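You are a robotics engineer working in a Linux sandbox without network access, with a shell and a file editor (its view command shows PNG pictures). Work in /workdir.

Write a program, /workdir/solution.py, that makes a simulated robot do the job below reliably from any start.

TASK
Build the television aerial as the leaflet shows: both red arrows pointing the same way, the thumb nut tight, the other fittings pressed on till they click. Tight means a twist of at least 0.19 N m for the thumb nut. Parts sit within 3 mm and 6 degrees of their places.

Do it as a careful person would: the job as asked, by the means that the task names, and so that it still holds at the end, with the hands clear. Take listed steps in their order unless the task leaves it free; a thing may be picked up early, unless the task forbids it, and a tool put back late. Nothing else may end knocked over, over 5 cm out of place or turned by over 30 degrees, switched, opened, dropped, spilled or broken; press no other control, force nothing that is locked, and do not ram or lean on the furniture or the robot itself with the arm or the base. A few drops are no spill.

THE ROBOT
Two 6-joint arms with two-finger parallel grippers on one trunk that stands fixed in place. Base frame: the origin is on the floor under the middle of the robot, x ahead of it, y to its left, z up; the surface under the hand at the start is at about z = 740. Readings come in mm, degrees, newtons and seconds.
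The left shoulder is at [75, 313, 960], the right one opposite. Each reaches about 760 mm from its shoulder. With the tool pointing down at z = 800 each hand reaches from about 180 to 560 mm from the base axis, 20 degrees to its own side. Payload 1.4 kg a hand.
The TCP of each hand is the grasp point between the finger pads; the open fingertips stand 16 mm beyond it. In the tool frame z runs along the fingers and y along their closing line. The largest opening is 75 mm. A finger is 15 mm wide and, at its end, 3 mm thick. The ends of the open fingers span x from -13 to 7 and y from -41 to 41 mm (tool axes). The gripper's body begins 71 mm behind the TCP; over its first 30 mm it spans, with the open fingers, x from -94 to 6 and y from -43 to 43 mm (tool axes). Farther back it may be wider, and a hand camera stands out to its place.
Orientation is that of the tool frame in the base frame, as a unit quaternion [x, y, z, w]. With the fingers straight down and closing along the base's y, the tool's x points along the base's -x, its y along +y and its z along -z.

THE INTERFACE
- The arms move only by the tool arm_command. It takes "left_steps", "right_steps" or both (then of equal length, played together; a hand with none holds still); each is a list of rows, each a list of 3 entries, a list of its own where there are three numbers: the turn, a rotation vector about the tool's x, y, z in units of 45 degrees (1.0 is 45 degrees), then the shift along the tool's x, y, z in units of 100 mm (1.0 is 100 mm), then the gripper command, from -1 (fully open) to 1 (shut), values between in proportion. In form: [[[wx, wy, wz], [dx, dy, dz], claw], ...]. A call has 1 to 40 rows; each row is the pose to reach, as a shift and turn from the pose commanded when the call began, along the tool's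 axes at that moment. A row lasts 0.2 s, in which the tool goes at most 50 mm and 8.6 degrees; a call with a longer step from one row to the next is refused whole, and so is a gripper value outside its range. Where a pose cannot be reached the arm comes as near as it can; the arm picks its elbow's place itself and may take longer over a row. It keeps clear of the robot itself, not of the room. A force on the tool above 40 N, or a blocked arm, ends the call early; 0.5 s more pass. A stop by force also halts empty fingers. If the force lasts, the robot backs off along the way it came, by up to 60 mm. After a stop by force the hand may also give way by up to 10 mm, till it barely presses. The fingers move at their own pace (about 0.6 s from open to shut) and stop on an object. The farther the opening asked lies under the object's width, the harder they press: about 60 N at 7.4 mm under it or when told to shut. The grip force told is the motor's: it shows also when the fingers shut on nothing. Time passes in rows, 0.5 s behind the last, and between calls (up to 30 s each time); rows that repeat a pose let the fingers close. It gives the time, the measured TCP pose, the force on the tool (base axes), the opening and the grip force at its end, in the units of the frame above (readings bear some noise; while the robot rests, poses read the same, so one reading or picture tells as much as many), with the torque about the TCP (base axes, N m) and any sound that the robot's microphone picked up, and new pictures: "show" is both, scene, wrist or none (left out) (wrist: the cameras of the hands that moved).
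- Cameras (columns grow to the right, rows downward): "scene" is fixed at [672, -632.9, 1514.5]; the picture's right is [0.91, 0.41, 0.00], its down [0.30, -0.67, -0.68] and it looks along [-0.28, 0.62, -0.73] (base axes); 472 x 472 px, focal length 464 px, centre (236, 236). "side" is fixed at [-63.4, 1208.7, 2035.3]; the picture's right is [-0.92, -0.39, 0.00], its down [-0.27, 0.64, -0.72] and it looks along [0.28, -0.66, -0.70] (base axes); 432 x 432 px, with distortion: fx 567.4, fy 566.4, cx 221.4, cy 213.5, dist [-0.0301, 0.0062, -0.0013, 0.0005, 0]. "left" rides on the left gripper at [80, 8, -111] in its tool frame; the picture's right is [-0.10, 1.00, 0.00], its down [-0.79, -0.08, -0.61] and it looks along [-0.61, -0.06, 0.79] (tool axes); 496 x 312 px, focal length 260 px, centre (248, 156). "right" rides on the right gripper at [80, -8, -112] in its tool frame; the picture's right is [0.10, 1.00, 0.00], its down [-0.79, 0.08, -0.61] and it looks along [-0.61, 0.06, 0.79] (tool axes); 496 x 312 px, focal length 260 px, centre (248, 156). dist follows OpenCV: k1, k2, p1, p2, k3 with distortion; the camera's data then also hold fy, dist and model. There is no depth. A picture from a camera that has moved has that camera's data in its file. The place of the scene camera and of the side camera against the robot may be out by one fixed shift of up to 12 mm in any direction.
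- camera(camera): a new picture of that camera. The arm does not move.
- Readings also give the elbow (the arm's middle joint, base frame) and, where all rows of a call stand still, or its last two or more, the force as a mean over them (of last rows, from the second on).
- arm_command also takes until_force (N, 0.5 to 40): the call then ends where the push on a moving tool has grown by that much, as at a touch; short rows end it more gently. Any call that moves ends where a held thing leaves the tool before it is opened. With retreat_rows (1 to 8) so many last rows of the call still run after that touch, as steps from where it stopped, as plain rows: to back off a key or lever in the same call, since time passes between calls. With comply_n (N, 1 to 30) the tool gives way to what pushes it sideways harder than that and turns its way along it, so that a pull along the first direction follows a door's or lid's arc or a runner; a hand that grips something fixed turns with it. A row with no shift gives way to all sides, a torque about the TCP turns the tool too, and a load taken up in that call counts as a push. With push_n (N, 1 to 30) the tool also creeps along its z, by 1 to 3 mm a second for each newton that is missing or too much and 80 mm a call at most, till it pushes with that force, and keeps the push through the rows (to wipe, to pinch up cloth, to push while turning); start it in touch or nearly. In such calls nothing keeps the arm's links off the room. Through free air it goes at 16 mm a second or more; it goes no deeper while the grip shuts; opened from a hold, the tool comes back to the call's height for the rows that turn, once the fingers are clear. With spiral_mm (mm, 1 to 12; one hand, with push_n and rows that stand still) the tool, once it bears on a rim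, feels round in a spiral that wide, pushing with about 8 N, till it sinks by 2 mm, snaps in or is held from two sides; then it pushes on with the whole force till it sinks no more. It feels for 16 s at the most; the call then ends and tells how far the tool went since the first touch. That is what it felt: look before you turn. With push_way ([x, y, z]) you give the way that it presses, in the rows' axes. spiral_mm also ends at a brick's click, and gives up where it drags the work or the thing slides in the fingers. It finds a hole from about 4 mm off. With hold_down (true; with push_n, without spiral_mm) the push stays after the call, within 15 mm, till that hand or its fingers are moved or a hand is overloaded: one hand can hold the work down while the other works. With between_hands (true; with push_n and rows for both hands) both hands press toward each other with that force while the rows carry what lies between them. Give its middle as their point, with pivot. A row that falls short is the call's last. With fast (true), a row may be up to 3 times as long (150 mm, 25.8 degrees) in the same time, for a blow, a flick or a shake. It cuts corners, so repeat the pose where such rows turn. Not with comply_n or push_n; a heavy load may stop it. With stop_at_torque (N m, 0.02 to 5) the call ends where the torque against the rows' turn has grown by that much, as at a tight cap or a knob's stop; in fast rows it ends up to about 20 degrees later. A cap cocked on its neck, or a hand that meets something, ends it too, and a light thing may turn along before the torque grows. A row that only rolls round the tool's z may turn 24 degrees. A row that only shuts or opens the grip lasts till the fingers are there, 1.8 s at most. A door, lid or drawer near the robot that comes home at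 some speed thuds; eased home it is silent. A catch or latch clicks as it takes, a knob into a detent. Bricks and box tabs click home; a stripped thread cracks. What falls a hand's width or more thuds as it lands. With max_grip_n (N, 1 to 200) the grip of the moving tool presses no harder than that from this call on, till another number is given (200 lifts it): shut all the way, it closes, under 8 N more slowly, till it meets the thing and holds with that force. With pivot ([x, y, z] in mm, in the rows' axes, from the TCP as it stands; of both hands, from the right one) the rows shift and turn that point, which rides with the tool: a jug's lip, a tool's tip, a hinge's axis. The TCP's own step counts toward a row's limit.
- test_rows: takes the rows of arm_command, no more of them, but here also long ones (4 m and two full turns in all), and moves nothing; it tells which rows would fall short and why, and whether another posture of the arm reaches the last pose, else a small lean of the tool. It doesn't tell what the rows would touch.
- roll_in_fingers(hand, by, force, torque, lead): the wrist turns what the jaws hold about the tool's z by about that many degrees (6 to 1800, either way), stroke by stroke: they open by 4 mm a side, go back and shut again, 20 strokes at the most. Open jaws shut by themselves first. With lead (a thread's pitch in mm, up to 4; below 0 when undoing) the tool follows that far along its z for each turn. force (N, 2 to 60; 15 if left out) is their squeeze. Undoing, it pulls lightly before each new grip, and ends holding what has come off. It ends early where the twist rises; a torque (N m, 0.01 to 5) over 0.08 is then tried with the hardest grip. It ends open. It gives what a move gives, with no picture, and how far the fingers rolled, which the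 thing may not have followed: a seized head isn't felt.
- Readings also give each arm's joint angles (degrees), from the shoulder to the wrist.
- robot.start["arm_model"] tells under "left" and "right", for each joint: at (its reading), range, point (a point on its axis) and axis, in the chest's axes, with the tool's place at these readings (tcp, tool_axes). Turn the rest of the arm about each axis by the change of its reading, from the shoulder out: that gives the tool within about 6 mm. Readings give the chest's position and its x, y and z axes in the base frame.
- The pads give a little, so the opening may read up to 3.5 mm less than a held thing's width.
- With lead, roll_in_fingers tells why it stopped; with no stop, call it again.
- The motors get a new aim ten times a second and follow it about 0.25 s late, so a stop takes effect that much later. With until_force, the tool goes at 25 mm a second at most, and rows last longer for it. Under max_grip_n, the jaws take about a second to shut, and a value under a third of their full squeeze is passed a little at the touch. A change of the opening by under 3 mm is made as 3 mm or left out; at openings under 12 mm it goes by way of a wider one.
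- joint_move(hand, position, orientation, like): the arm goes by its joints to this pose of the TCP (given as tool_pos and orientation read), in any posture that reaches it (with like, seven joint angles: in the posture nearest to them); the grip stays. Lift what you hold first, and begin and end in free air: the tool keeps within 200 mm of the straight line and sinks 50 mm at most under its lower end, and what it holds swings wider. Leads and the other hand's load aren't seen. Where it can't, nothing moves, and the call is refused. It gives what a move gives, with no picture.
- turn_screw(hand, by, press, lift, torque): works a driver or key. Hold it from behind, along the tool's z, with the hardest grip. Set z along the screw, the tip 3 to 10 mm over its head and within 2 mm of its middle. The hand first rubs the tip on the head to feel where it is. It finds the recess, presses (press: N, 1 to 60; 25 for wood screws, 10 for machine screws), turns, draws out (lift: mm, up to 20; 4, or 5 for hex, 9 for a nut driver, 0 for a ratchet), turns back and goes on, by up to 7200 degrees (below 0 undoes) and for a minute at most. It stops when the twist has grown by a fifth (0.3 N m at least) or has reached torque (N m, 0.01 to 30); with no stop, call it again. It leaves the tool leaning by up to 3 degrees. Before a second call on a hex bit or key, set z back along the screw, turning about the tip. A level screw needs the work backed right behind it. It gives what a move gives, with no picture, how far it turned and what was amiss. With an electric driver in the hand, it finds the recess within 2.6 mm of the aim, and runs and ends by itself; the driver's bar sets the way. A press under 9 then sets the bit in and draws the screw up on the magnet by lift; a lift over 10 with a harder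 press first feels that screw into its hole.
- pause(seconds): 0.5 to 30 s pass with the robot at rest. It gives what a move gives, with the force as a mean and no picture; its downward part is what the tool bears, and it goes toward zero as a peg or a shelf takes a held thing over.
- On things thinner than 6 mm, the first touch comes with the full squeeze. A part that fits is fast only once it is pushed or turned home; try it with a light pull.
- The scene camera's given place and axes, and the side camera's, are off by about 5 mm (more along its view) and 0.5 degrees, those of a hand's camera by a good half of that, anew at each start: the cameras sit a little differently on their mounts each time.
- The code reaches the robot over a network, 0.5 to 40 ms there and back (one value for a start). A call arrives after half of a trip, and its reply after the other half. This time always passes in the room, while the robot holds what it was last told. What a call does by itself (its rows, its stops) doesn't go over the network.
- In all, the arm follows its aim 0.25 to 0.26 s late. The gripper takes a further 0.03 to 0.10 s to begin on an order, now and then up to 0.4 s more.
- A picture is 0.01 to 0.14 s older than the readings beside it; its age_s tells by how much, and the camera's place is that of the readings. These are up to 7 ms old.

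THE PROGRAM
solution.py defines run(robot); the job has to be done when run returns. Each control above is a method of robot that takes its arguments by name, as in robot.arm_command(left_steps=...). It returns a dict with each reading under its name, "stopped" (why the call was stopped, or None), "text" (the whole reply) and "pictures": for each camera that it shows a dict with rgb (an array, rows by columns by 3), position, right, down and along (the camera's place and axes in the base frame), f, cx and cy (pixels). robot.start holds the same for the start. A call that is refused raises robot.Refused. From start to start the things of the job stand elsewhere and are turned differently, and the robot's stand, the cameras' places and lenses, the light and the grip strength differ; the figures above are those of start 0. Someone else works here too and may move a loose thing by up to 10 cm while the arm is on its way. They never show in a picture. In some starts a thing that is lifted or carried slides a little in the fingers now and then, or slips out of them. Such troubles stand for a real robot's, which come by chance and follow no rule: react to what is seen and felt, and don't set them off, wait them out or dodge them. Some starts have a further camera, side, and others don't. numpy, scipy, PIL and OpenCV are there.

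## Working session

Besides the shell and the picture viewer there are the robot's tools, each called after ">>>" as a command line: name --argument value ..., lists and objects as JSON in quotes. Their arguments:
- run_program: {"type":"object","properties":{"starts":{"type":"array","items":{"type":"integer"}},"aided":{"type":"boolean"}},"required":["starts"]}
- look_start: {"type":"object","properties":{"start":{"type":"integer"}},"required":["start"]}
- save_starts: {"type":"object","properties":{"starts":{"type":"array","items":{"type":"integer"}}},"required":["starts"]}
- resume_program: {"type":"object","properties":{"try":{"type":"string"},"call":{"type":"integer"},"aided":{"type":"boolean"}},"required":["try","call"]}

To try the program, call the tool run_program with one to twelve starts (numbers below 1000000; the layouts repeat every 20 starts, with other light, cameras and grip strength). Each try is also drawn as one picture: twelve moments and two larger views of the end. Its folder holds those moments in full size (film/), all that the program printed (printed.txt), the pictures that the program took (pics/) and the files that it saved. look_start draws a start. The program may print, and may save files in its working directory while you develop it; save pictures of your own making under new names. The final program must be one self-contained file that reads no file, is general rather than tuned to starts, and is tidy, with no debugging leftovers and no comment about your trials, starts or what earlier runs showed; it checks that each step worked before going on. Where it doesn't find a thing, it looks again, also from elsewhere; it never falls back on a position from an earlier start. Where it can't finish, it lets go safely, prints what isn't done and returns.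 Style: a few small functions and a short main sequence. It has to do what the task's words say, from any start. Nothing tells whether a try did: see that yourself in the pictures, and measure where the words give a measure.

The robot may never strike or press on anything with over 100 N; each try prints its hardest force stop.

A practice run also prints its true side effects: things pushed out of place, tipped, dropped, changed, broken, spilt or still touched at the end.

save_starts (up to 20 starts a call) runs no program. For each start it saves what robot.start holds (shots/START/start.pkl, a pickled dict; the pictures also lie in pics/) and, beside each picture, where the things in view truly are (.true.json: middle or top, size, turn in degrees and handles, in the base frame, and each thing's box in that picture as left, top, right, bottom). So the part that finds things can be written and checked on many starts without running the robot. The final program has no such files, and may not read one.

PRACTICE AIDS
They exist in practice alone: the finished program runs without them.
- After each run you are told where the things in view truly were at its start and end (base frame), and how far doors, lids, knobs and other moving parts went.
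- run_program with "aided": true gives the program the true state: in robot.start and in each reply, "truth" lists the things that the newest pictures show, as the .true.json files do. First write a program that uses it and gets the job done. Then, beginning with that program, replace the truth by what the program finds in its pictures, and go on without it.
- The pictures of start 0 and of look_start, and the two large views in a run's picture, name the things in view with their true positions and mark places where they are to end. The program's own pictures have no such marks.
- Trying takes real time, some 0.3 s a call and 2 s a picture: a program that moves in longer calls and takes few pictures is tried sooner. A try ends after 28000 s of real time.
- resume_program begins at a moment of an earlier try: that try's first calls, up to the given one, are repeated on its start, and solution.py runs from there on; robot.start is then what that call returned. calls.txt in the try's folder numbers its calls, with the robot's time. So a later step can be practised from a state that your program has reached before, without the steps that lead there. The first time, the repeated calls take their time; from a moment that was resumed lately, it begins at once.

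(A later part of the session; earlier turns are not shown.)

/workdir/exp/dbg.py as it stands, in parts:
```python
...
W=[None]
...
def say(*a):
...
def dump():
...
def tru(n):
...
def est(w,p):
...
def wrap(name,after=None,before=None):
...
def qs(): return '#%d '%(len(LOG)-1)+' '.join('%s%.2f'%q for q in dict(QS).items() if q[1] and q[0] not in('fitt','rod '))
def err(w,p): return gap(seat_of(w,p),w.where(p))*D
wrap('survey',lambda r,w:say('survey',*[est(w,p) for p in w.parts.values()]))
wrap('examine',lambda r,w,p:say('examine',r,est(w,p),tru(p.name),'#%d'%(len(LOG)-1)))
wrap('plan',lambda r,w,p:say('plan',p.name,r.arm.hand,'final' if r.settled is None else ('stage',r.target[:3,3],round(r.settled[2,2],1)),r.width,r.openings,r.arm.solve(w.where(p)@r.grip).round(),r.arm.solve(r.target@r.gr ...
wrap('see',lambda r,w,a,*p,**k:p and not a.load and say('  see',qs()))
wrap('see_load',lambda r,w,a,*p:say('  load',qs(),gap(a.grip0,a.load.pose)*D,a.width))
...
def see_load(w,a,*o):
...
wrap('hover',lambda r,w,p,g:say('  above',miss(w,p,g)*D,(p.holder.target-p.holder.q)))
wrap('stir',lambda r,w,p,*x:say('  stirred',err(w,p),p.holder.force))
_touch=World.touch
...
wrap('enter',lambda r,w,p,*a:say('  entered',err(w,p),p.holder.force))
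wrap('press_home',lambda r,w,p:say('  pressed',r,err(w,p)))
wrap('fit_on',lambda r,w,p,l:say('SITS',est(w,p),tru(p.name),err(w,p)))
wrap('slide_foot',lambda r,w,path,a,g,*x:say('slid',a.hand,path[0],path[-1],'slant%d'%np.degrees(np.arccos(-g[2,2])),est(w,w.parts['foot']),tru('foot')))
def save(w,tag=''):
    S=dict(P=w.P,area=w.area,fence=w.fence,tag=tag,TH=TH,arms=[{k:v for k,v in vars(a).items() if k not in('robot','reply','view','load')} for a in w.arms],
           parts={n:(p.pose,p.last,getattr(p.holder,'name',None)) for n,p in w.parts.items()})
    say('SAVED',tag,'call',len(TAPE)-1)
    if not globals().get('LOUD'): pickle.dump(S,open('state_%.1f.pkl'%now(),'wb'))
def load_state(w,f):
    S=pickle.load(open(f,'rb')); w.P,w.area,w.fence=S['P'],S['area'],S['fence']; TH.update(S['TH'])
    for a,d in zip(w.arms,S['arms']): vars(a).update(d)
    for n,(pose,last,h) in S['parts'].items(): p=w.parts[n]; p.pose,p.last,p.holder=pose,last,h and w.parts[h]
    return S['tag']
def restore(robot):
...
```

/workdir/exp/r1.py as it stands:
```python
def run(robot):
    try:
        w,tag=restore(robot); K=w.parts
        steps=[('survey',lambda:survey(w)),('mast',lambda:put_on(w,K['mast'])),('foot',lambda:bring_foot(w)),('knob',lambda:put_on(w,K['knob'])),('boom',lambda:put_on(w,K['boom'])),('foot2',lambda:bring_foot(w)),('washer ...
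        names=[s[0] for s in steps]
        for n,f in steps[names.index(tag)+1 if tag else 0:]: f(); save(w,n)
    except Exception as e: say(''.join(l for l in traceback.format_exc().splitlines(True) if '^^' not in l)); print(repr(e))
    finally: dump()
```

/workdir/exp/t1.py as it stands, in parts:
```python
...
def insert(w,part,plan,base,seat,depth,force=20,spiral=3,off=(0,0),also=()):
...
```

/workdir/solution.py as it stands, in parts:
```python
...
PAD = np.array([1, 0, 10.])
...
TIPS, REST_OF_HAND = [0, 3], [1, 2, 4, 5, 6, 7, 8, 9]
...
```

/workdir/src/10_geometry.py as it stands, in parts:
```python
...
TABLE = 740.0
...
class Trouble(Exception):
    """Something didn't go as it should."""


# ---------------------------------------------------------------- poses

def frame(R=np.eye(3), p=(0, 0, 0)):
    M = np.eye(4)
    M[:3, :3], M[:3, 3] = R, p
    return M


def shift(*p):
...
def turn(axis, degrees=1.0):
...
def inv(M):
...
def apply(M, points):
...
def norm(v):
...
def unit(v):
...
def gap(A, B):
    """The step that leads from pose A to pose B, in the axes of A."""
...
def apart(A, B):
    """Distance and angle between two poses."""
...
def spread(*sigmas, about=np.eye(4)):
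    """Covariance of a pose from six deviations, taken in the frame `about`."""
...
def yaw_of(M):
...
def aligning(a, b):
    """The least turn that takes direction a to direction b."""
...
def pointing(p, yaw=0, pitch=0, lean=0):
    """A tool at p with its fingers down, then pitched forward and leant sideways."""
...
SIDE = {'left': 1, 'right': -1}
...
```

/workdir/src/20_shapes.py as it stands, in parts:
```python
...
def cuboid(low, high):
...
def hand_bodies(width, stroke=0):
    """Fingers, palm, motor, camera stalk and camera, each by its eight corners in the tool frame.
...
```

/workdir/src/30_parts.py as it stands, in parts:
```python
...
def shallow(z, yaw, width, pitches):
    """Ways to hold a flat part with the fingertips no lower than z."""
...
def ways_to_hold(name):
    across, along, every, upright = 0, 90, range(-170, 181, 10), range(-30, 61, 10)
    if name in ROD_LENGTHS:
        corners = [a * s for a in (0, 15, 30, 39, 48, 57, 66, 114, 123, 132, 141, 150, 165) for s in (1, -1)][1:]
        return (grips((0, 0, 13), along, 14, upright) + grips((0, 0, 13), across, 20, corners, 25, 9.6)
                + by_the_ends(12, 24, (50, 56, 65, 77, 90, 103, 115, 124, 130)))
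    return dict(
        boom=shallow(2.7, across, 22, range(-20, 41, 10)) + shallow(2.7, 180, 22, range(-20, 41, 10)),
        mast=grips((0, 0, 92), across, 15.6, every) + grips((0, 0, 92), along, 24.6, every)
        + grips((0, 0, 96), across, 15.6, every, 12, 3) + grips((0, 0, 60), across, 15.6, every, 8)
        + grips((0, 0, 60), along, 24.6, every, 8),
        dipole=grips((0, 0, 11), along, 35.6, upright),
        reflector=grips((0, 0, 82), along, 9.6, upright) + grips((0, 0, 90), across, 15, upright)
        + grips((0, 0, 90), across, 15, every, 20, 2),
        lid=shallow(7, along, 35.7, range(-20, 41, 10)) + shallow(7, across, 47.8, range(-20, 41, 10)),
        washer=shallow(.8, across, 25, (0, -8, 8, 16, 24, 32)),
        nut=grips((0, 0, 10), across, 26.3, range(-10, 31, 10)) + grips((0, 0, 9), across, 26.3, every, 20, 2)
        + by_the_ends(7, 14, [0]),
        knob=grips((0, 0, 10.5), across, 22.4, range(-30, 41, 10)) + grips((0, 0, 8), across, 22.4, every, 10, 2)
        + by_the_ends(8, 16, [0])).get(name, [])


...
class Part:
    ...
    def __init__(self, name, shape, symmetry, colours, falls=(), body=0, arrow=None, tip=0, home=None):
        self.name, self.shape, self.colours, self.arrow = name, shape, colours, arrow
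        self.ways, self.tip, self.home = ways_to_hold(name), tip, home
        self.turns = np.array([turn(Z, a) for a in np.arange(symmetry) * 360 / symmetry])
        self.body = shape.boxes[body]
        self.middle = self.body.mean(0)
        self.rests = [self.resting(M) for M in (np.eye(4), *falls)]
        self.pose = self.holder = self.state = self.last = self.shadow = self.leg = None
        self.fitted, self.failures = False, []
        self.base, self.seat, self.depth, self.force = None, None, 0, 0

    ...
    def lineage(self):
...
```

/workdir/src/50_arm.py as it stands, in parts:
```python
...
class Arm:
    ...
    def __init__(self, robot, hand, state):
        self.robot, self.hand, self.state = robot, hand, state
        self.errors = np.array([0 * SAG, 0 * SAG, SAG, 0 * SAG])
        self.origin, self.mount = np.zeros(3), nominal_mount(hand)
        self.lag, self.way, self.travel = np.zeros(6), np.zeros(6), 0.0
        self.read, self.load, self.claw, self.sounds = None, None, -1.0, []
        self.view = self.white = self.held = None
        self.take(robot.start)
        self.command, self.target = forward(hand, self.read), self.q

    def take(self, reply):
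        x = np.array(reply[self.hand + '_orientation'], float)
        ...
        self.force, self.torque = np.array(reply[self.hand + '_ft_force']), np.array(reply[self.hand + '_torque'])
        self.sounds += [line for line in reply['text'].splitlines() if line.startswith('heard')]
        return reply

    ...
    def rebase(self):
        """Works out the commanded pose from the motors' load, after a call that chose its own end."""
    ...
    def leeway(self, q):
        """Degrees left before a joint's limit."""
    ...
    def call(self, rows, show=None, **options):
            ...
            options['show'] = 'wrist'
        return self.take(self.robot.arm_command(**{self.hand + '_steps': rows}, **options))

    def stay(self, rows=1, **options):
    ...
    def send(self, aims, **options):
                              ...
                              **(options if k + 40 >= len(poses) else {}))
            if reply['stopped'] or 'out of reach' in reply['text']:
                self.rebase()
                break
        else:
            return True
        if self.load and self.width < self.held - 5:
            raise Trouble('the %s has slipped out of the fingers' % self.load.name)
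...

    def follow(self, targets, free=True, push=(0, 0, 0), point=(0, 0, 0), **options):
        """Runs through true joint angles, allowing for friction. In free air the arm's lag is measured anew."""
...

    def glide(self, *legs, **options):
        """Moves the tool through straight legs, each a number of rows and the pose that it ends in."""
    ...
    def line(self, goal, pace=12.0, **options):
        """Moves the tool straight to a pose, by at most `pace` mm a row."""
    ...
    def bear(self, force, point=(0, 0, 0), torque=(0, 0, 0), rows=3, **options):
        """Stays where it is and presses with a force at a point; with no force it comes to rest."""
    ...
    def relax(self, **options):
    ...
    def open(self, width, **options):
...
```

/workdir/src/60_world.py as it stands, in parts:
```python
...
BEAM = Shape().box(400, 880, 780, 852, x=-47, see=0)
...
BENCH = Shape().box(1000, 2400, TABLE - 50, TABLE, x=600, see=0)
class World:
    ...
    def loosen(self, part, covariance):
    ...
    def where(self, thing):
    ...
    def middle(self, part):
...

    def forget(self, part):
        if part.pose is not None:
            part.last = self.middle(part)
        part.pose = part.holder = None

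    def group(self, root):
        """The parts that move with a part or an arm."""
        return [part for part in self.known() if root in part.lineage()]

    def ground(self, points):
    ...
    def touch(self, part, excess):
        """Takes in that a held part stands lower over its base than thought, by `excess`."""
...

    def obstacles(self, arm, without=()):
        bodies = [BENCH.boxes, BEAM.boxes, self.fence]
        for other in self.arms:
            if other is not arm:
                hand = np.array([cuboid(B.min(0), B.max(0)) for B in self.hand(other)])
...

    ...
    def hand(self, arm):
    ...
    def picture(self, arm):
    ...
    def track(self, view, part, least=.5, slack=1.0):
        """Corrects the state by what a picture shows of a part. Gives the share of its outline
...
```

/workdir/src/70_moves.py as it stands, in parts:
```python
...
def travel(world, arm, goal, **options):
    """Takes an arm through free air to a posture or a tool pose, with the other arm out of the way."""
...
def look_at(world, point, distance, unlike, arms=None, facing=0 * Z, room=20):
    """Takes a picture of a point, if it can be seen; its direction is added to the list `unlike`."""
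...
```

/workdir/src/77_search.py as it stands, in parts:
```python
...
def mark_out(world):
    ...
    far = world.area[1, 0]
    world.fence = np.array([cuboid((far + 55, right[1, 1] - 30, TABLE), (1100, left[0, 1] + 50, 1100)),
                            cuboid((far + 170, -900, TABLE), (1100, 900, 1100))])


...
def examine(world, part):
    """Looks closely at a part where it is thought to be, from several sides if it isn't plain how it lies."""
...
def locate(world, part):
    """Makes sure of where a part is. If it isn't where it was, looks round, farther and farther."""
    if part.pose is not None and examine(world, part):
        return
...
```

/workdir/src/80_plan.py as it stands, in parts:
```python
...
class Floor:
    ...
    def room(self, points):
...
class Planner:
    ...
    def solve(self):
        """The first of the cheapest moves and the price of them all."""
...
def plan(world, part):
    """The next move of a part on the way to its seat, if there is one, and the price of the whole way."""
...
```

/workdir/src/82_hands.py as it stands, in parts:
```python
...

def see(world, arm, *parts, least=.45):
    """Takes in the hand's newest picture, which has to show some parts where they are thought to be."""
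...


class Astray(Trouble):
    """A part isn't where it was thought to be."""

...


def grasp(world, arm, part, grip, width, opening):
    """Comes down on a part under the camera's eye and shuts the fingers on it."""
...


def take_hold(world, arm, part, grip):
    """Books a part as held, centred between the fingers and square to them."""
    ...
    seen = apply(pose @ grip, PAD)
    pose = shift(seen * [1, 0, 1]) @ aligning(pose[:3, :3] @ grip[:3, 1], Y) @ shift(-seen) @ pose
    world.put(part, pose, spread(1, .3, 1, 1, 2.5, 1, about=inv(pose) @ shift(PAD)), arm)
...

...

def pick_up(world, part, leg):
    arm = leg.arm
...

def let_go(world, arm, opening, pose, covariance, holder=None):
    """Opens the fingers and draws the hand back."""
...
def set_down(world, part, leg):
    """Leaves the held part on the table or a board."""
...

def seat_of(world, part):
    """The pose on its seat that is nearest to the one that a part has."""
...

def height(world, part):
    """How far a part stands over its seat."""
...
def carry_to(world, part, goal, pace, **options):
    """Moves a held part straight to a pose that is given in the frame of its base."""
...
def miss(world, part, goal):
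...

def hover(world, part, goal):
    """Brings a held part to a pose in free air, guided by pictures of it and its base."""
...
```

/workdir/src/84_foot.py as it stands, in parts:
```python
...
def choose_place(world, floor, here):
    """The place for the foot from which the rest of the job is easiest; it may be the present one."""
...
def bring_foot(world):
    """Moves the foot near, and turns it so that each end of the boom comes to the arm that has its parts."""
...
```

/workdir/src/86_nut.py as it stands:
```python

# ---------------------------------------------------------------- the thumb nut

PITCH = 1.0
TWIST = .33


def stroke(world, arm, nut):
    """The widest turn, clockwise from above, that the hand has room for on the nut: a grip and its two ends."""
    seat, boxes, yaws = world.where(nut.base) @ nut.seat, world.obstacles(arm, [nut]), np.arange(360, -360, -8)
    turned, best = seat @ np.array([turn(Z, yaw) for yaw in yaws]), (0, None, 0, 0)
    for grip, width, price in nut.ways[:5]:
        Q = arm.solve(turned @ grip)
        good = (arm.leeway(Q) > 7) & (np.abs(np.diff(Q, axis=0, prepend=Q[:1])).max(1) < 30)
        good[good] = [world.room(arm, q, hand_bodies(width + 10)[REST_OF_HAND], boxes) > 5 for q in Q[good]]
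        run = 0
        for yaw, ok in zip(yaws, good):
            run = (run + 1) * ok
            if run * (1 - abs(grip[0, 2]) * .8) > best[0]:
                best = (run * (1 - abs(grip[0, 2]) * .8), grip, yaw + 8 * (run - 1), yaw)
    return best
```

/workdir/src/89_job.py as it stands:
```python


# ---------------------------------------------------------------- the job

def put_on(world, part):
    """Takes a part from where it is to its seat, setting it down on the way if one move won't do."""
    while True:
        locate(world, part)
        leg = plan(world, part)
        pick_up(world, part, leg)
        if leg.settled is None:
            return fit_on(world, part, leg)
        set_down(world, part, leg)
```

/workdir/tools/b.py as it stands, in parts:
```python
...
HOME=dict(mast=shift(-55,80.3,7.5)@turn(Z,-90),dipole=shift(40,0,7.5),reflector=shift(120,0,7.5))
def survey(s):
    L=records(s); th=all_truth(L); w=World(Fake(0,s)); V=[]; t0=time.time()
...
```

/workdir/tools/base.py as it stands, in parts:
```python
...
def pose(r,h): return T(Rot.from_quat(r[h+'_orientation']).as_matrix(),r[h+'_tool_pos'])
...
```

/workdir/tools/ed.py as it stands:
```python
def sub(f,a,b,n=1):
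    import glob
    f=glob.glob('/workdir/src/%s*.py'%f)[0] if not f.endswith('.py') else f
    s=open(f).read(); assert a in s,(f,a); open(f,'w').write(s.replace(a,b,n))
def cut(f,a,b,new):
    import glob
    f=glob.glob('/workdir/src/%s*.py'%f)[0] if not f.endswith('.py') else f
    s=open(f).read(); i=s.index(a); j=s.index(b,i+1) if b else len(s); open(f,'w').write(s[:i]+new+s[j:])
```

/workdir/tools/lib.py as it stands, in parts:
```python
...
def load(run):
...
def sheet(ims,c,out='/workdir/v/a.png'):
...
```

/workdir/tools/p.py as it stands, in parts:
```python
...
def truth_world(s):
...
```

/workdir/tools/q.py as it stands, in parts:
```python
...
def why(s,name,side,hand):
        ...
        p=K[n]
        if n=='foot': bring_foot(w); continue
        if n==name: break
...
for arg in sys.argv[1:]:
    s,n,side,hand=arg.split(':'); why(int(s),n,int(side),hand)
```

```bash
cd /workdir; cat >> tools/q.py <<'E'
E
sed -i "s/if n=='foot': bring_foot(w); continue/if n=='foot': K['foot'].pose=standing(np.array(FOOT,float)); continue/; s/s,n,side,hand=arg.split(':');/s,n,side,hand,*FOOT=arg.split(':');/" tools/q.py; ./par tools/q.py 21:white:0:l:490:25:78 29:orange:0:l:360:-5:90 39:boom:0:lr:420:0:90 | sed 's/  */ /g'
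```

```text
21 white [645.29 464.19 748. ] y-50 [ 0.64 -0.77 0. ] foot [490. 25.] 78 (2, 386, 2, 6, 53)
 0 l 24 [ 0.5 0.4 -0.8] 11 inf lee25 [ 0 11 35 2 18 16 11 27 40 19 1 40]
 0 l 24 [ 0.4 0.4 -0.8] 34 inf lee8 [ 1 13 39 3 19 16 11 27 40 35 -14 40]
inf 2
39 boom [202.74 -37.01 740. ] y-85 [0. 0. 1.] foot [420. 0.] 90 (2, 194, 2, 1, 14)
 0 l 22 [ 0. -0. -1.] 0 inf lee40 [ 3 29 40 3 14 9 3 21 31 18 40 40]
 0 r 22 [-0. 0. -1.] 0 inf lee49 [ 3 9 1 3 29 40 -4 11 36 34 40 40]
 0 l 22 [-0. 0.2 -1. ] 1 inf lee24 [ 3 24 40 3 15 10 4 23 40 29 40 40]
 0 l 22 [ 0. -0.2 -1. ] 1 inf lee55 [ 3 28 40 3 13 8 2 20 29 17 40 40]
 0 r 22 [ 0. -0.2 -1. ] 1 inf lee37 [ 3 9 0 3 24 40 -6 10 35 32 36 40]
 0 r 22 [-0. 0.2 -1. ] 1 inf lee48 [ 3 10 2 3 28 40 -3 18 40 35 40 40]
 0 r 22 [ 0. -0.3 -0.9] 3 inf lee24 [ 3 8 0 3 19 40 -7 8 33 31 20 40]
inf 14
29 orange [480.33 325.75 757.45] y176 [ 0.89 -0.06 -0.45] foot [360. -5.] 90 (2, 386, 2, 6, 53)
 0 l 20 [-0.1 0. -1. ] 0 inf lee19 [ 8 17 40 8 -5 -12 -19 -4 34 40 -2 -5]
 0 l 20 [ 0.1 -0. -1. ] 0 inf lee38 [ 7 13 40 7 5 -12 -18 -2 40 40 2 -1]
 0 l 20 [ 0.3 -0. -1. ] 1 inf lee54 [ 6 10 39 6 9 -11 -16 -1 40 40 6 36]
 0 l 20 [ 0.4 -0. -0.9] 4 inf lee64 [ 5 5 35 5 7 1 0 14 40 40 10 40]
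 0 l 20 [ 0.5 -0. -0.8] 7 inf lee51 [ 1 1 29 4 6 19 18 37 40 39 16 40]
 0 l 20 [ 0.7 -0.1 -0.7] 15 inf lee32 [-5 -4 23 2 4 23 35 40 35 4 40 40]
inf 6
```

```bash
cd /workdir; cat > /tmp/f.py <<'E'
exec(open('/workdir/tools/p.py').read().split("if __name__")[0])
ims=[]
for s in (21,29,33,35,24,31):
    w,th=truth_world(s); S=pickle.load(open(f'/workdir/shots/{s%20}/start.pkl','rb'))['pictures']; p=S['scene']
    im=cv2.resize(np.ascontiguousarray(p['rgb'][:,:,::-1]),None,fx=2,fy=2,interpolation=cv2.INTER_CUBIC)
    R=np.array([p['right'],p['down'],p['along']]); pr=lambda P:(lambda Q:tuple(int(2*v) for v in (p['cx']+p['f']*Q[0]/Q[2],p['cy']+p['f']*Q[1]/Q[2])))(R@(np.array(P)-p['position']))
    B=w.fence[0]; lo,hi=B.min(0),B.max(0)
    for z in (740,840):
        pts=[(lo[0]+200,lo[1],z),(lo[0],lo[1],z),(lo[0],hi[1],z),(lo[0]+200,hi[1],z)]
        for a,b in zip(pts,pts[1:]): cv2.line(im,pr(a),pr(b),(0,255,255) if z==740 else (255,0,255),1)
    print(s,lo,hi,w.area.ravel(),list(S))
    ims.append(im[180:800,524:])
sheet(ims,3)
E
python /tmp/f.py
```

```text
21 [ 694.  -143.3  740. ] [1100.    414.75 1100.  ] [ 343.7  -333.3   639.    545.25] ['scene', 'right', 'left', 'side']
29 [ 546.29 -239.81  740.  ] [1100.    291.07 1100.  ] [ 189.12 -434.84  491.29  436.53] ['scene', 'right', 'left', 'side']
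33 [ 653.29 -341.81  740.  ] [1100.    208.75 1100.  ] [ 289.7  -536.84  598.29  339.25] ['scene', 'right', 'left', 'side']
35 [ 717.  -241.3  740. ] [1100.    279.96 1100.  ] [ 341.14 -431.3   662.    415.51] ['scene', 'right', 'left', 'side']
24 [ 545.41 -148.3   740.  ] [1100.    370.67 1100.  ] [ 190.   -338.3   490.41  511.2 ] ['scene', 'right', 'left', 'side']
31 [ 638.71 -198.3   740.  ] [1100.    331.45 1100.  ] [ 275.83 -388.3   583.71  491.33] ['scene', 'right', 'left', 'side']
```

View /workdir/v/a.png

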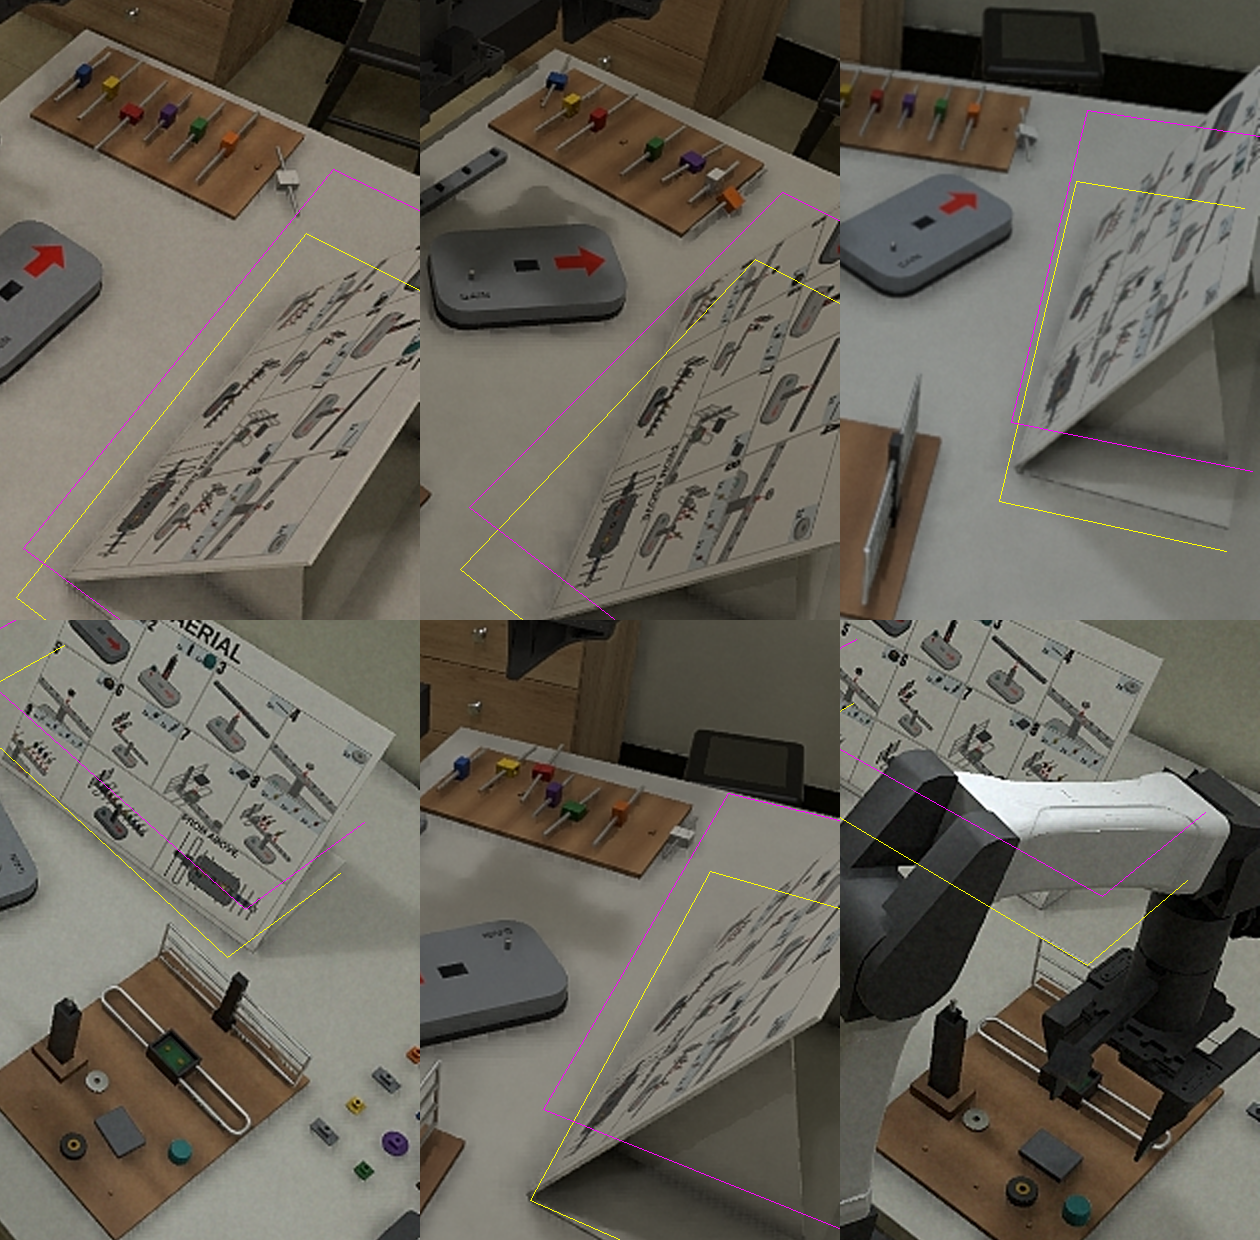

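```bash
cd /workdir; python - <<'E'
exec(open('/workdir/tools/ed.py').read())
cut('77',"    world.fence = np.array(","def survey(",'''    world.fence = np.array([cuboid((far + back, right[1, 1] - 35, TABLE), (1100, left[0, 1] + 30, TABLE + top))
                            for back, top in ((35, 45), (55, 100), (80, 170), (110, 400))]
                           + [cuboid((far + 170, -900, TABLE), (1100, 900, 1100))])


''')
sub('30',"shallow(2.7, 180, 22, range(-20, 41, 10)),\n","""shallow(2.7, 180, 22, range(-20, 41, 10))
        + [(pointing((0, 0, 10), yaw, 0, lean) @ shift(-PAD), 22, 40) for yaw in (0, 180) for lean in (-7, 7)],\n""")
# forgetting leaves a shadow
cut('60','    def forget(','    def group(','''    def forget(self, part):
        """Strikes a part off the map. The hands still keep out of the room that it may have been moved to."""
        if part.pose is not None:
            corners = self.boxes(self.group(part)).reshape(-1, 3)
            part.last = self.middle(part)
            part.shadow = None if part.holder else cuboid(corners.min(0) - (90, 90, 0), corners.max(0) + (90, 90, 0))
        part.pose = part.holder = None

''')
sub('60',"    def obstacles(self, arm, without=()):\n        bodies = [BENCH.boxes, BEAM.boxes, self.fence]\n","""    def obstacles(self, arm, without=()):
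        bodies = [BENCH.boxes, BEAM.boxes, self.fence]
        bodies += [[part.shadow] for part in self.parts.values() if part.sought and part.pose is None and part.shadow is not None]
""")
sub('30',"self.fitted, self.failures = False, []","self.fitted, self.sought, self.failures = False, False, []")
sub('77',"    if part.pose is not None and examine(world, part):","    part.sought = True\n    if part.pose is not None and examine(world, part):")
cut('50',"                self.rebase()\n                break","    def follow(",'''                self.rebase()
                return False
        return True

''')
sub('50','''            if reply['stopped'] or 'out of reach' in reply['text']:
                self.rebase()
                return False
''','''            if reply['stopped'] or 'out of reach' in reply['text']:
                self.rebase()
                return False
''')
sub('50','''        return self.take(self.robot.arm_command(**{self.hand + '_steps': rows}, **options))
''','''        reply = self.take(self.robot.arm_command(**{self.hand + '_steps': rows}, **options))
        if self.load and self.width < self.held - 4:
            part, self.load = self.load, None
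            self.rebase()
            raise Astray(part, 'has slipped out of the fingers')
        return reply
''')
sub('50',"self.sounds += [line for line in reply['text'].splitlines() if line.startswith('heard')]","self.clicked |= any(line.startswith('heard') and ('snap' in line or 'click' in line) for line in reply['text'].splitlines())")
sub('50',"self.read, self.load, self.claw, self.sounds = None, None, -1.0, []","self.read, self.load, self.claw, self.clicked = None, None, -1.0, False")
sub('10','''    """Something didn't go as it should."""
''','''    """Something didn't go as it should."""


class Astray(Trouble):
    """A part is no longer where it was thought to be."""

    def __init__(self, part, how="isn't where it was"):
        super().__init__('the %s %s' % (part.name, how))
        self.part = part
''')
cut('82','class Astray(','def grasp(','')
cut('82','ASIDE =','def see(','')
sub('82',"aligning(pose[:3, :3] @ grip[:3, 1], Y)","aligning(pose[:3, :3] @ unit(grip[:3, 1] * (np.abs(grip[:3, 1]) > .15)), Y)")
cut('82','def pick_up(','def let_go(','''def pick_up(world, part, leg, lift=True):
    arm = leg.arm
    grasp(world, arm, part, leg.grip, leg.width, leg.openings[0])
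    take_hold(world, arm, part, leg.grip)
    if lift:
        arm.line(shift(0, 0, 10) @ arm.tool, 4, free=False)
        arm.line(shift(0, 0, 12 + part.depth) @ arm.tool, 10, show=True)
        see_load(world, arm)


''')
cut('82','def seat_of(','def height(','')
cut('82','def hover(',None,'''def settle(world, part, goal):
    """Brings a held part to a pose in free air, by the arm's readings."""
    for _ in range(4):
        part.holder.target = part.holder.q
        carry_to(world, part, goal, 2)
        if norm(miss(world, part, goal)[:2]) < .6:
            break


def hover(world, part, goal):
    """Brings a held part to a pose in free air, guided by pictures of it and its base."""
    for _ in range(3):
        carry_to(world, part, goal @ shift(2 * Z), 6, show=True)
        see_load(world, part.holder, *part.base.lineage()[::-1])
        if norm(miss(world, part, goal @ shift(2 * Z)) * [1, 1, 1, 70, 70, 70]) < 4:
            break
    settle(world, part, goal)


def arrive(world, part, seat):
    """Carries the held part to over its seat. The boom would hide the mast, so it comes from the side."""
    arm, over = part.holder, part.depth + 3 + 14 * (part.name == 'boom')
    aside = -22 * SIDE[arm.hand] * np.sign((seat @ inv(part.pose))[1, 1]) * (part.name == 'boom')
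    travel(world, arm, world.where(part.base) @ seat @ shift(0, aside, over + 19) @ inv(part.pose), show=True)
    see_load(world, arm, *part.base.lineage()[::-1])
    if aside:
        hover(world, part, seat @ shift(0, 0, over))
    hover(world, part, seat @ shift(0, 0, part.depth + 3))


def wipe(world, part, rim, way):
    """Tilts the held part so that an edge dips in, draws it along till that edge catches, and rights it."""
    tilt = turn(np.cross(Z, way), -6 if part.name in ('mast', 'lid') else 6)
    settle(world, part, rim @ shift(1.8 * way + 2.5 * Z) @ tilt)
    legs = ((5, 1.8, -4, tilt), (12, -6, -4, tilt), (6, -4, -5, np.eye(4)), (5, 0, -5, np.eye(4)))
    part.holder.glide(*[(rows, world.where(part.base) @ rim @ shift(along * way + up * Z) @ M @ inv(part.pose))
                        for rows, along, up, M in legs], free=False)


def enter(world, part, seat):
    """Lowers the held part till it is on its way onto the seat. Where it lands on the rim,
    that tells its true height, and it is wiped over the rim from one side after another."""
    arm, rim = part.holder, seat @ shift(0, 0, part.depth)
    arm.clicked = False
    carry_to(world, part, rim @ shift(-4 * Z), 1.2, free=False)
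    for k in range(13):
        if height(world, part) < part.depth - 2:
            return carry_to(world, part, seat @ shift(-2.5 * Z), 2, free=False)
        world.touch(part, height(world, part) - part.depth)
        world.loosen(world.parts['foot'], spread(.2, .2, 0, 0, 0, .2))
        arm.line(shift(4 * Z) @ arm.tool, 3, free=False)
        way, aside = apply(turn(Z, 45 + 90 * k + 45 * (k // 4)), [X, 1.5 * (k // 4) * Y])
        if k % 2:
            hover(world, part, rim @ shift(3 * Z))
        wipe(world, part, rim @ shift(aside), way)
    raise Trouble("the %s doesn't go in" % part.name)


def press_home(part, most):
    """Presses harder and harder till the part clicks; a part without a catch is pressed lightly."""
    arm = part.holder
    for force in (8, 11, 13, 15, 17, 19, 22, 26) if part.force else (3, 5):
        if arm.clicked or force > most or not arm.bear(-force * Z, part.pose[:3, 3]):
            break
    arm.relax()
    return arm.clicked or not part.force


def confirm(world, part):
    """Whether a part is seen where it is thought to be, from the hand's present place or from another."""
    arm, ways = part.leg.arm, []
    view = picture(world, arm)
    while view is not None:
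        if all(world.track(view, link, .45)[0] > .45 or link is not part for link in part.lineage()[::-1]):
            return True
        view = look_at(world, world.middle(part), 170, ways, [arm]) if len(ways) < 2 else None
    return False


def fit_on(world, part, leg, seated):
    """Puts the held part on its seat, lets go and looks whether it sits."""
    arm = leg.arm
    seat = inv(world.where(part.base)) @ leg.target
    if not seated:
        arrive(world, part, seat)
        enter(world, part, seat)
    home = press_home(part, part.force if part.failures else 19)
    world.loosen(world.parts['foot'], spread(.5, .5, 0, 0, 0, .3))
    let_go(world, arm, leg.openings[1], part.seat @ shift(0, 0, 0 if home else 2), spread(.4, .4, 1.5, .7, .7, 1), part.base)
    if not confirm(world, part):
        raise Astray(part)
    if not home or height(world, part) > 2.5:
        raise Trouble("the %s isn't home" % part.name)
''')
open('/workdir/src/86_nut.py','w').write('''

# ---------------------------------------------------------------- the thumb nut

PITCH = 1.0
TWIST = .3


def stroke(world, arm, nut, ways):
    """The widest turn, clockwise from above, that a hand has room for on the nut.
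    Gives its merit, the way to hold the nut, and the turns of the nut along it."""
    seat, boxes, yaws = world.where(nut.base) @ nut.seat, world.obstacles(arm, [nut]), np.arange(360, -360, -8)
    turned, best = seat @ np.array([turn(Z, yaw) for yaw in yaws]), (0, None, None)
    for grip, width, price in ways:
        Q = arm.solve(turned @ grip)
        good = (arm.leeway(Q) > 7) & (np.abs(np.diff(Q, axis=0, prepend=Q[:1])).max(1) < 30)
        good[good] = [world.room(arm, q, hand_bodies(width, 10)[REST_OF_HAND], boxes) > 6 for q in Q[good]]
        run = 0
        for k, ok in enumerate(good):
            run = (run + 1) * ok
            merit = (run - 1) * (1 - abs(grip[0, 2]) * .8)
            if merit > best[0]:
                best = (merit, (grip, width), yaws[k + 1 - run:k + 1])
    return best
''')
open('/workdir/src/89_job.py','w').write('''

# ---------------------------------------------------------------- the job

def move(world, part):
    """Makes one move with a part: to its seat, or to a place from where it can be taken better."""
    if part.holder is None:
        locate(world, part)
    leg = plan(world, part)[0]
    if leg is None:
        raise Trouble('no way was found to move the %s' % part.name)
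    seated = part.holder is part.base and leg.settled is None and len(part.failures) % 3 != 0
    part.leg = leg
    if leg.arm.load is None:
        leg.arm.clicked = False
        pick_up(world, part, leg, not seated)
    if leg.settled is None:
        fit_on(world, part, leg, seated)
        part.fitted = True
    else:
        set_down(world, part, leg)


def withdraw(world):
    """Takes the hands a little away from whatever they are near."""
    for arm in world.arms:
        if world.room(arm, arm.q, world.hand(arm), world.obstacles(arm)) < 10:
            if not arm.load:
                arm.open(max(arm.width + 8, 30))
            arm.line(shift(30 * Z) @ arm.tool if arm.load else arm.tool @ shift(-30 * Z), 6, free=False)


def recover(world, part, trouble):
    """Gets ready to go on after a mishap."""
    if part.leg:
        part.failures.append(part.leg.taking)
    lost = getattr(trouble, 'part', None)
    if lost is part and part.holder and not any(arm.load for arm in world.arms):
        world.forget(part)
    withdraw(world)
    if lost not in (None, part):
        locate(world, world.parts['foot'])


def put_on(world, part):
    """Takes a part to its seat, and tries again where something goes wrong."""
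    for _ in range(12):
        try:
            move(world, part)
        except Trouble as trouble:
            print('trying again:', trouble)
            recover(world, part, trouble)
        if part.fitted:
            return
    raise Trouble('the %s could not be fitted' % part.name)
''')
# debug layer
sub('/workdir/exp/dbg.py',"def err(w,p): return gap(seat_of(w,p),w.where(p))*D","""def seat_of(world,part):
    now=world.where(part); seat=min(world.where(part.base)@part.seat@part.turns,key=lambda M:apart(M,now)[1])
    return seat@turn(Z,yaw_of(inv(seat)@now)) if len(part.turns)>2 else seat
def err(w,p): return gap(seat_of(w,p),w.where(p))*D""")
cut('/workdir/exp/dbg.py',"wrap('plan',","wrap('see',","""REH=[0]
def _plan(R,w,p):
    r=R[0]
    if not REH[0] and r: say('plan',p.name,r.arm.hand,'final' if r.settled is None else ('stage',r.target[:3,3].round(),round(r.settled[2,2],1)),r.width,r.openings,r.arm.solve(w.where(p)@r.grip).round(),r.arm.solve(r.target@r.grip).round(),'cpu%.1f'%plan.cpu)
wrap('plan',_plan)
wrap('choose_place',lambda r,*a:(REH.__setitem__(0,0),say('place',a[-1],r,'cpu%.0f'%choose_place.cpu)),lambda *a:REH.__setitem__(0,1))
wrap('recover',None,lambda w,p,t:say('TROUBLE',t,est(w,p),tru(p.name)))
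wrap('confirm',lambda r,w,p:say('  confirm',r,qs(),err(w,p)))
""")
sub('/workdir/exp/dbg.py',"wrap('stir',lambda r,w,p,*x:say('  stirred',err(w,p),p.holder.force))","wrap('wipe',lambda r,w,p,*x:say('  wiped',err(w,p),p.holder.force))")
sub('/workdir/exp/dbg.py',"wrap('press_home',lambda r,w,p:say('  pressed',r,err(w,p)))","wrap('press_home',lambda r,p,m:say('  pressed',r,err(W[0],p)))")
sub('/workdir/exp/dbg.py',"wrap('fit_on',lambda r,w,p,l:","wrap('fit_on',lambda r,w,p,*l:")
sub('/workdir/exp/dbg.py',"parts={n:(p.pose,p.last,getattr(p.holder,'name',None)) for n,p in w.parts.items()})","parts={n:(p.pose,p.last,getattr(p.holder,'name',None),p.fitted) for n,p in w.parts.items()})")
sub('/workdir/exp/dbg.py',"for n,(pose,last,h) in S['parts'].items(): p=w.parts[n]; p.pose,p.last,p.holder=pose,last,h and w.parts[h]","for n,(pose,last,h,*f) in S['parts'].items(): p=w.parts[n]; p.pose,p.last,p.holder,p.fitted=pose,last,h and w.parts[h],f[0] if f else bool(h)")
sub('/workdir/exp/dbg.py',"    if not globals().get('LOUD'): pickle.dump(S,","    if not globals().get('LOUD'): pickle.dump(S,")
open('/workdir/exp/r1.py','w').write('''def run(robot):
    try:
        w,tag=restore(robot); K=w.parts
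        steps=[('survey',lambda:survey(w))]+[(n,lambda n=n:put_on(w,K[n])) for n in ORDER]; steps.insert(2,('foot',lambda:bring_foot(w)))
        names=[s[0] for s in steps]
        for n,f in steps[names.index(tag)+1 if tag else 0:names.index(LAST)+1]: f(); save(w,n)
        if 'after' in globals(): after(w)
    except Exception as e: say(''.join(l for l in traceback.format_exc().splitlines(True) if '^^' not in l)); print(repr(e))
    finally: dump()
LAST='white'
''')
open('/workdir/exp/x1.py','w').write('''LAST='knob'
def trials(w,p):
    locate(w,p); leg=p.leg=plan(w,p)[0]; pick_up(w,p,leg); arm=leg.arm
    seat=inv(w.where(p.base))@leg.target; arrive(w,p,seat); rim=seat@shift(0,0,p.depth)
    off=[(0,0)]+[(1.5*np.cos(a),1.5*np.sin(a)) for a in np.arange(8)*np.pi*3/4]
    for k,o in enumerate(off):
        R=rim@shift(*o,0); res=[]
        settle(w,p,R@shift(3*Z)); carry_to(w,p,R@shift(-4*Z),1.2,free=False); res.append(err(w,p)[:3].round(1))
        if k==1 and height(w,p)>p.depth-2: w.touch(p,height(w,p)-p.depth)
        for j in range(2):
            arm.line(shift(9*Z)@arm.tool,3,free=False); wipe(w,p,R,apply(turn(Z,45+90*(k+j)),X)); res.append(err(w,p)[:3].round(1))
        arm.line(shift(9*Z)@arm.tool,3,free=False)
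        say('TRIAL',p.name,np.round(o,1),*res)
        if k%3==2: hover(w,p,rim@shift(3*Z))
    hover(w,p,rim@shift(3*Z)); enter(w,p,seat); fit_on(w,p,leg,True); p.fitted=True; save(w,p.name)
def after(w):
    for n in ('boom','washer'): trials(w,w.parts[n])
''')
E
./mk dbg r1 x1; grep -n "sounds" src/*.py
```

```text
(no output)
```

>>> run_program --starts '[20,23]' --aided true

```text
start 20: the program ran to its end; ended at 335 s after 161 calls; force stops 0; side effects: ae knob is still touched; picture: runs/031_start20/film.png
truly, at the start (base frame, mm): aerial foot middle [468.0, -45.0, 759.0], turned -29.0 degrees; aerial boom middle [320.0, 57.0, 749.0], turned -90.0 degrees; thick washer middle [374.0, -211.0, 750.0], turned -1.0 degrees; aerial mast middle [418.0, -199.0, 815.0], turned -92.0 degrees; gain knob middle [351.0, -394.0, 753.0], turned -172.0 degrees; thumb nut middle [415.0, -264.0, 755.0], turned -33.0 degrees; reflector grid middle [589.0, -286.0, 797.0], turned -2.0 degrees; loop dipole middle [509.0, -283.0, 760.0], turned -2.0 degrees; dipole lid middle [389.0, -318.0, 754.0], turned 106.0 degrees; director rod middle [396.0, 374.0, 760.0], turned 2.0 degrees; director rod middle [522.0, 379.0, 760.0], turned 2.0 degrees; director rod middle [354.0, 372.0, 760.0], turned 2.0 degrees; director rod middle [477.0, 336.0, 755.0], turned 4.0 degrees; director rod middle [312.0, 370.0, 760.0], turned 2.0 degrees; director rod middle [438.0, 376.0, 760.0], turned 2.0 degrees; director rod middle [595.0, 420.0, 751.0], turned 4.0 degrees
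truly, at the end (base frame, mm): aerial foot middle [447.0, 94.0, 797.0], turned 57.0 degrees; aerial boom middle [320.0, 57.0, 749.0], turned -90.0 degrees; thick washer middle [374.0, -211.0, 750.0], turned -1.0 degrees; aerial mast middle [455.0, 112.0, 848.0], turned 57.0 degrees; gain knob middle [430.0, 43.0, 835.0], turned -7.0 degrees; thumb nut middle [415.0, -264.0, 755.0], turned -33.0 degrees; reflector grid middle [589.0, -286.0, 797.0], turned -2.0 degrees; loop dipole middle [509.0, -283.0, 760.0], turned -2.0 degrees; dipole lid middle [389.0, -318.0, 754.0], turned 106.0 degrees; director rod middle [396.0, 374.0, 760.0], turned 2.0 degrees; director rod middle [522.0, 379.0, 760.0], turned 2.0 degrees; director rod middle [354.0, 372.0, 760.0], turned 2.0 degrees; director rod middle [477.0, 336.0, 755.0], turned 4.0 degrees; director rod middle [312.0, 370.0, 760.0], turned 2.0 degrees; director rod middle [438.0, 376.0, 760.0], turned 2.0 degrees; director rod middle [595.0, 420.0, 751.0], turned 4.0 degrees
trying again: the knob isn't home
trying again: the knob isn't home
trying again: the knob isn't home
trying again: the right arm was stopped on its way
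trying again: the foot isn't where it was
Trouble('the right arm was stopped on its way')

start 23: the program ran to its end; ended at 552 s after 259 calls; force stops 0; side effects: none; picture: runs/031_start23/film.png
truly, at the start (base frame, mm): aerial foot middle [379.0, -1.0, 759.0], turned 125.0 degrees; aerial boom middle [214.0, -3.0, 749.0], turned -93.0 degrees; thick washer middle [220.0, -278.0, 750.0], turned 90.0 degrees; aerial mast middle [280.0, -248.0, 815.0], turned -90.0 degrees; gain knob middle [324.0, -226.0, 756.0], turned 103.0 degrees; thumb nut middle [220.0, -338.0, 755.0], turned 90.0 degrees; reflector grid middle [455.0, -328.0, 797.0], turned 0.0 degrees; loop dipole middle [375.0, -328.0, 760.0], turned 0.0 degrees; dipole lid middle [314.0, -319.0, 754.0], turned 106.0 degrees; director rod middle [297.0, 343.0, 760.0], turned -6.0 degrees; director rod middle [422.0, 330.0, 760.0], turned -6.0 degrees; director rod middle [257.0, 300.0, 755.0], turned 170.0 degrees; director rod middle [380.0, 334.0, 760.0], turned -6.0 degrees; director rod middle [213.0, 352.0, 760.0], turned -6.0 degrees; director rod middle [338.0, 338.0, 760.0], turned -6.0 degrees; director rod middle [464.0, 325.0, 760.0], turned -6.0 degrees
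truly, at the end (base frame, mm): aerial foot middle [344.0, 49.0, 759.0], turned 113.0 degrees; aerial boom middle [342.0, 52.0, 868.0], turned 112.0 degrees; thick washer middle [220.0, -278.0, 750.0], turned 90.0 degrees; aerial mast middle [344.0, 49.0, 815.0], turned 113.0 degrees; gain knob middle [382.0, -2.0, 776.0], turned 82.0 degrees; thumb nut middle [220.0, -338.0, 755.0], turned 90.0 degrees; reflector grid middle [455.0, -328.0, 797.0], turned 0.0 degrees; loop dipole middle [375.0, -328.0, 760.0], turned 0.0 degrees; dipole lid middle [314.0, -319.0, 754.0], turned 106.0 degrees; director rod middle [297.0, 343.0, 760.0], turned -6.0 degrees; director rod middle [422.0, 330.0, 760.0], turned -6.0 degrees; director rod middle [257.0, 300.0, 755.0], turned 170.0 degrees; director rod middle [380.0, 334.0, 760.0], turned -6.0 degrees; director rod middle [213.0, 352.0, 760.0], turned -6.0 degrees; director rod middle [338.0, 338.0, 760.0], turned -6.0 degrees; director rod middle [464.0, 325.0, 760.0], turned -6.0 degrees
trying again: the knob isn't home
AttributeError("'NoneType' object has no attribute 'arm'")
```

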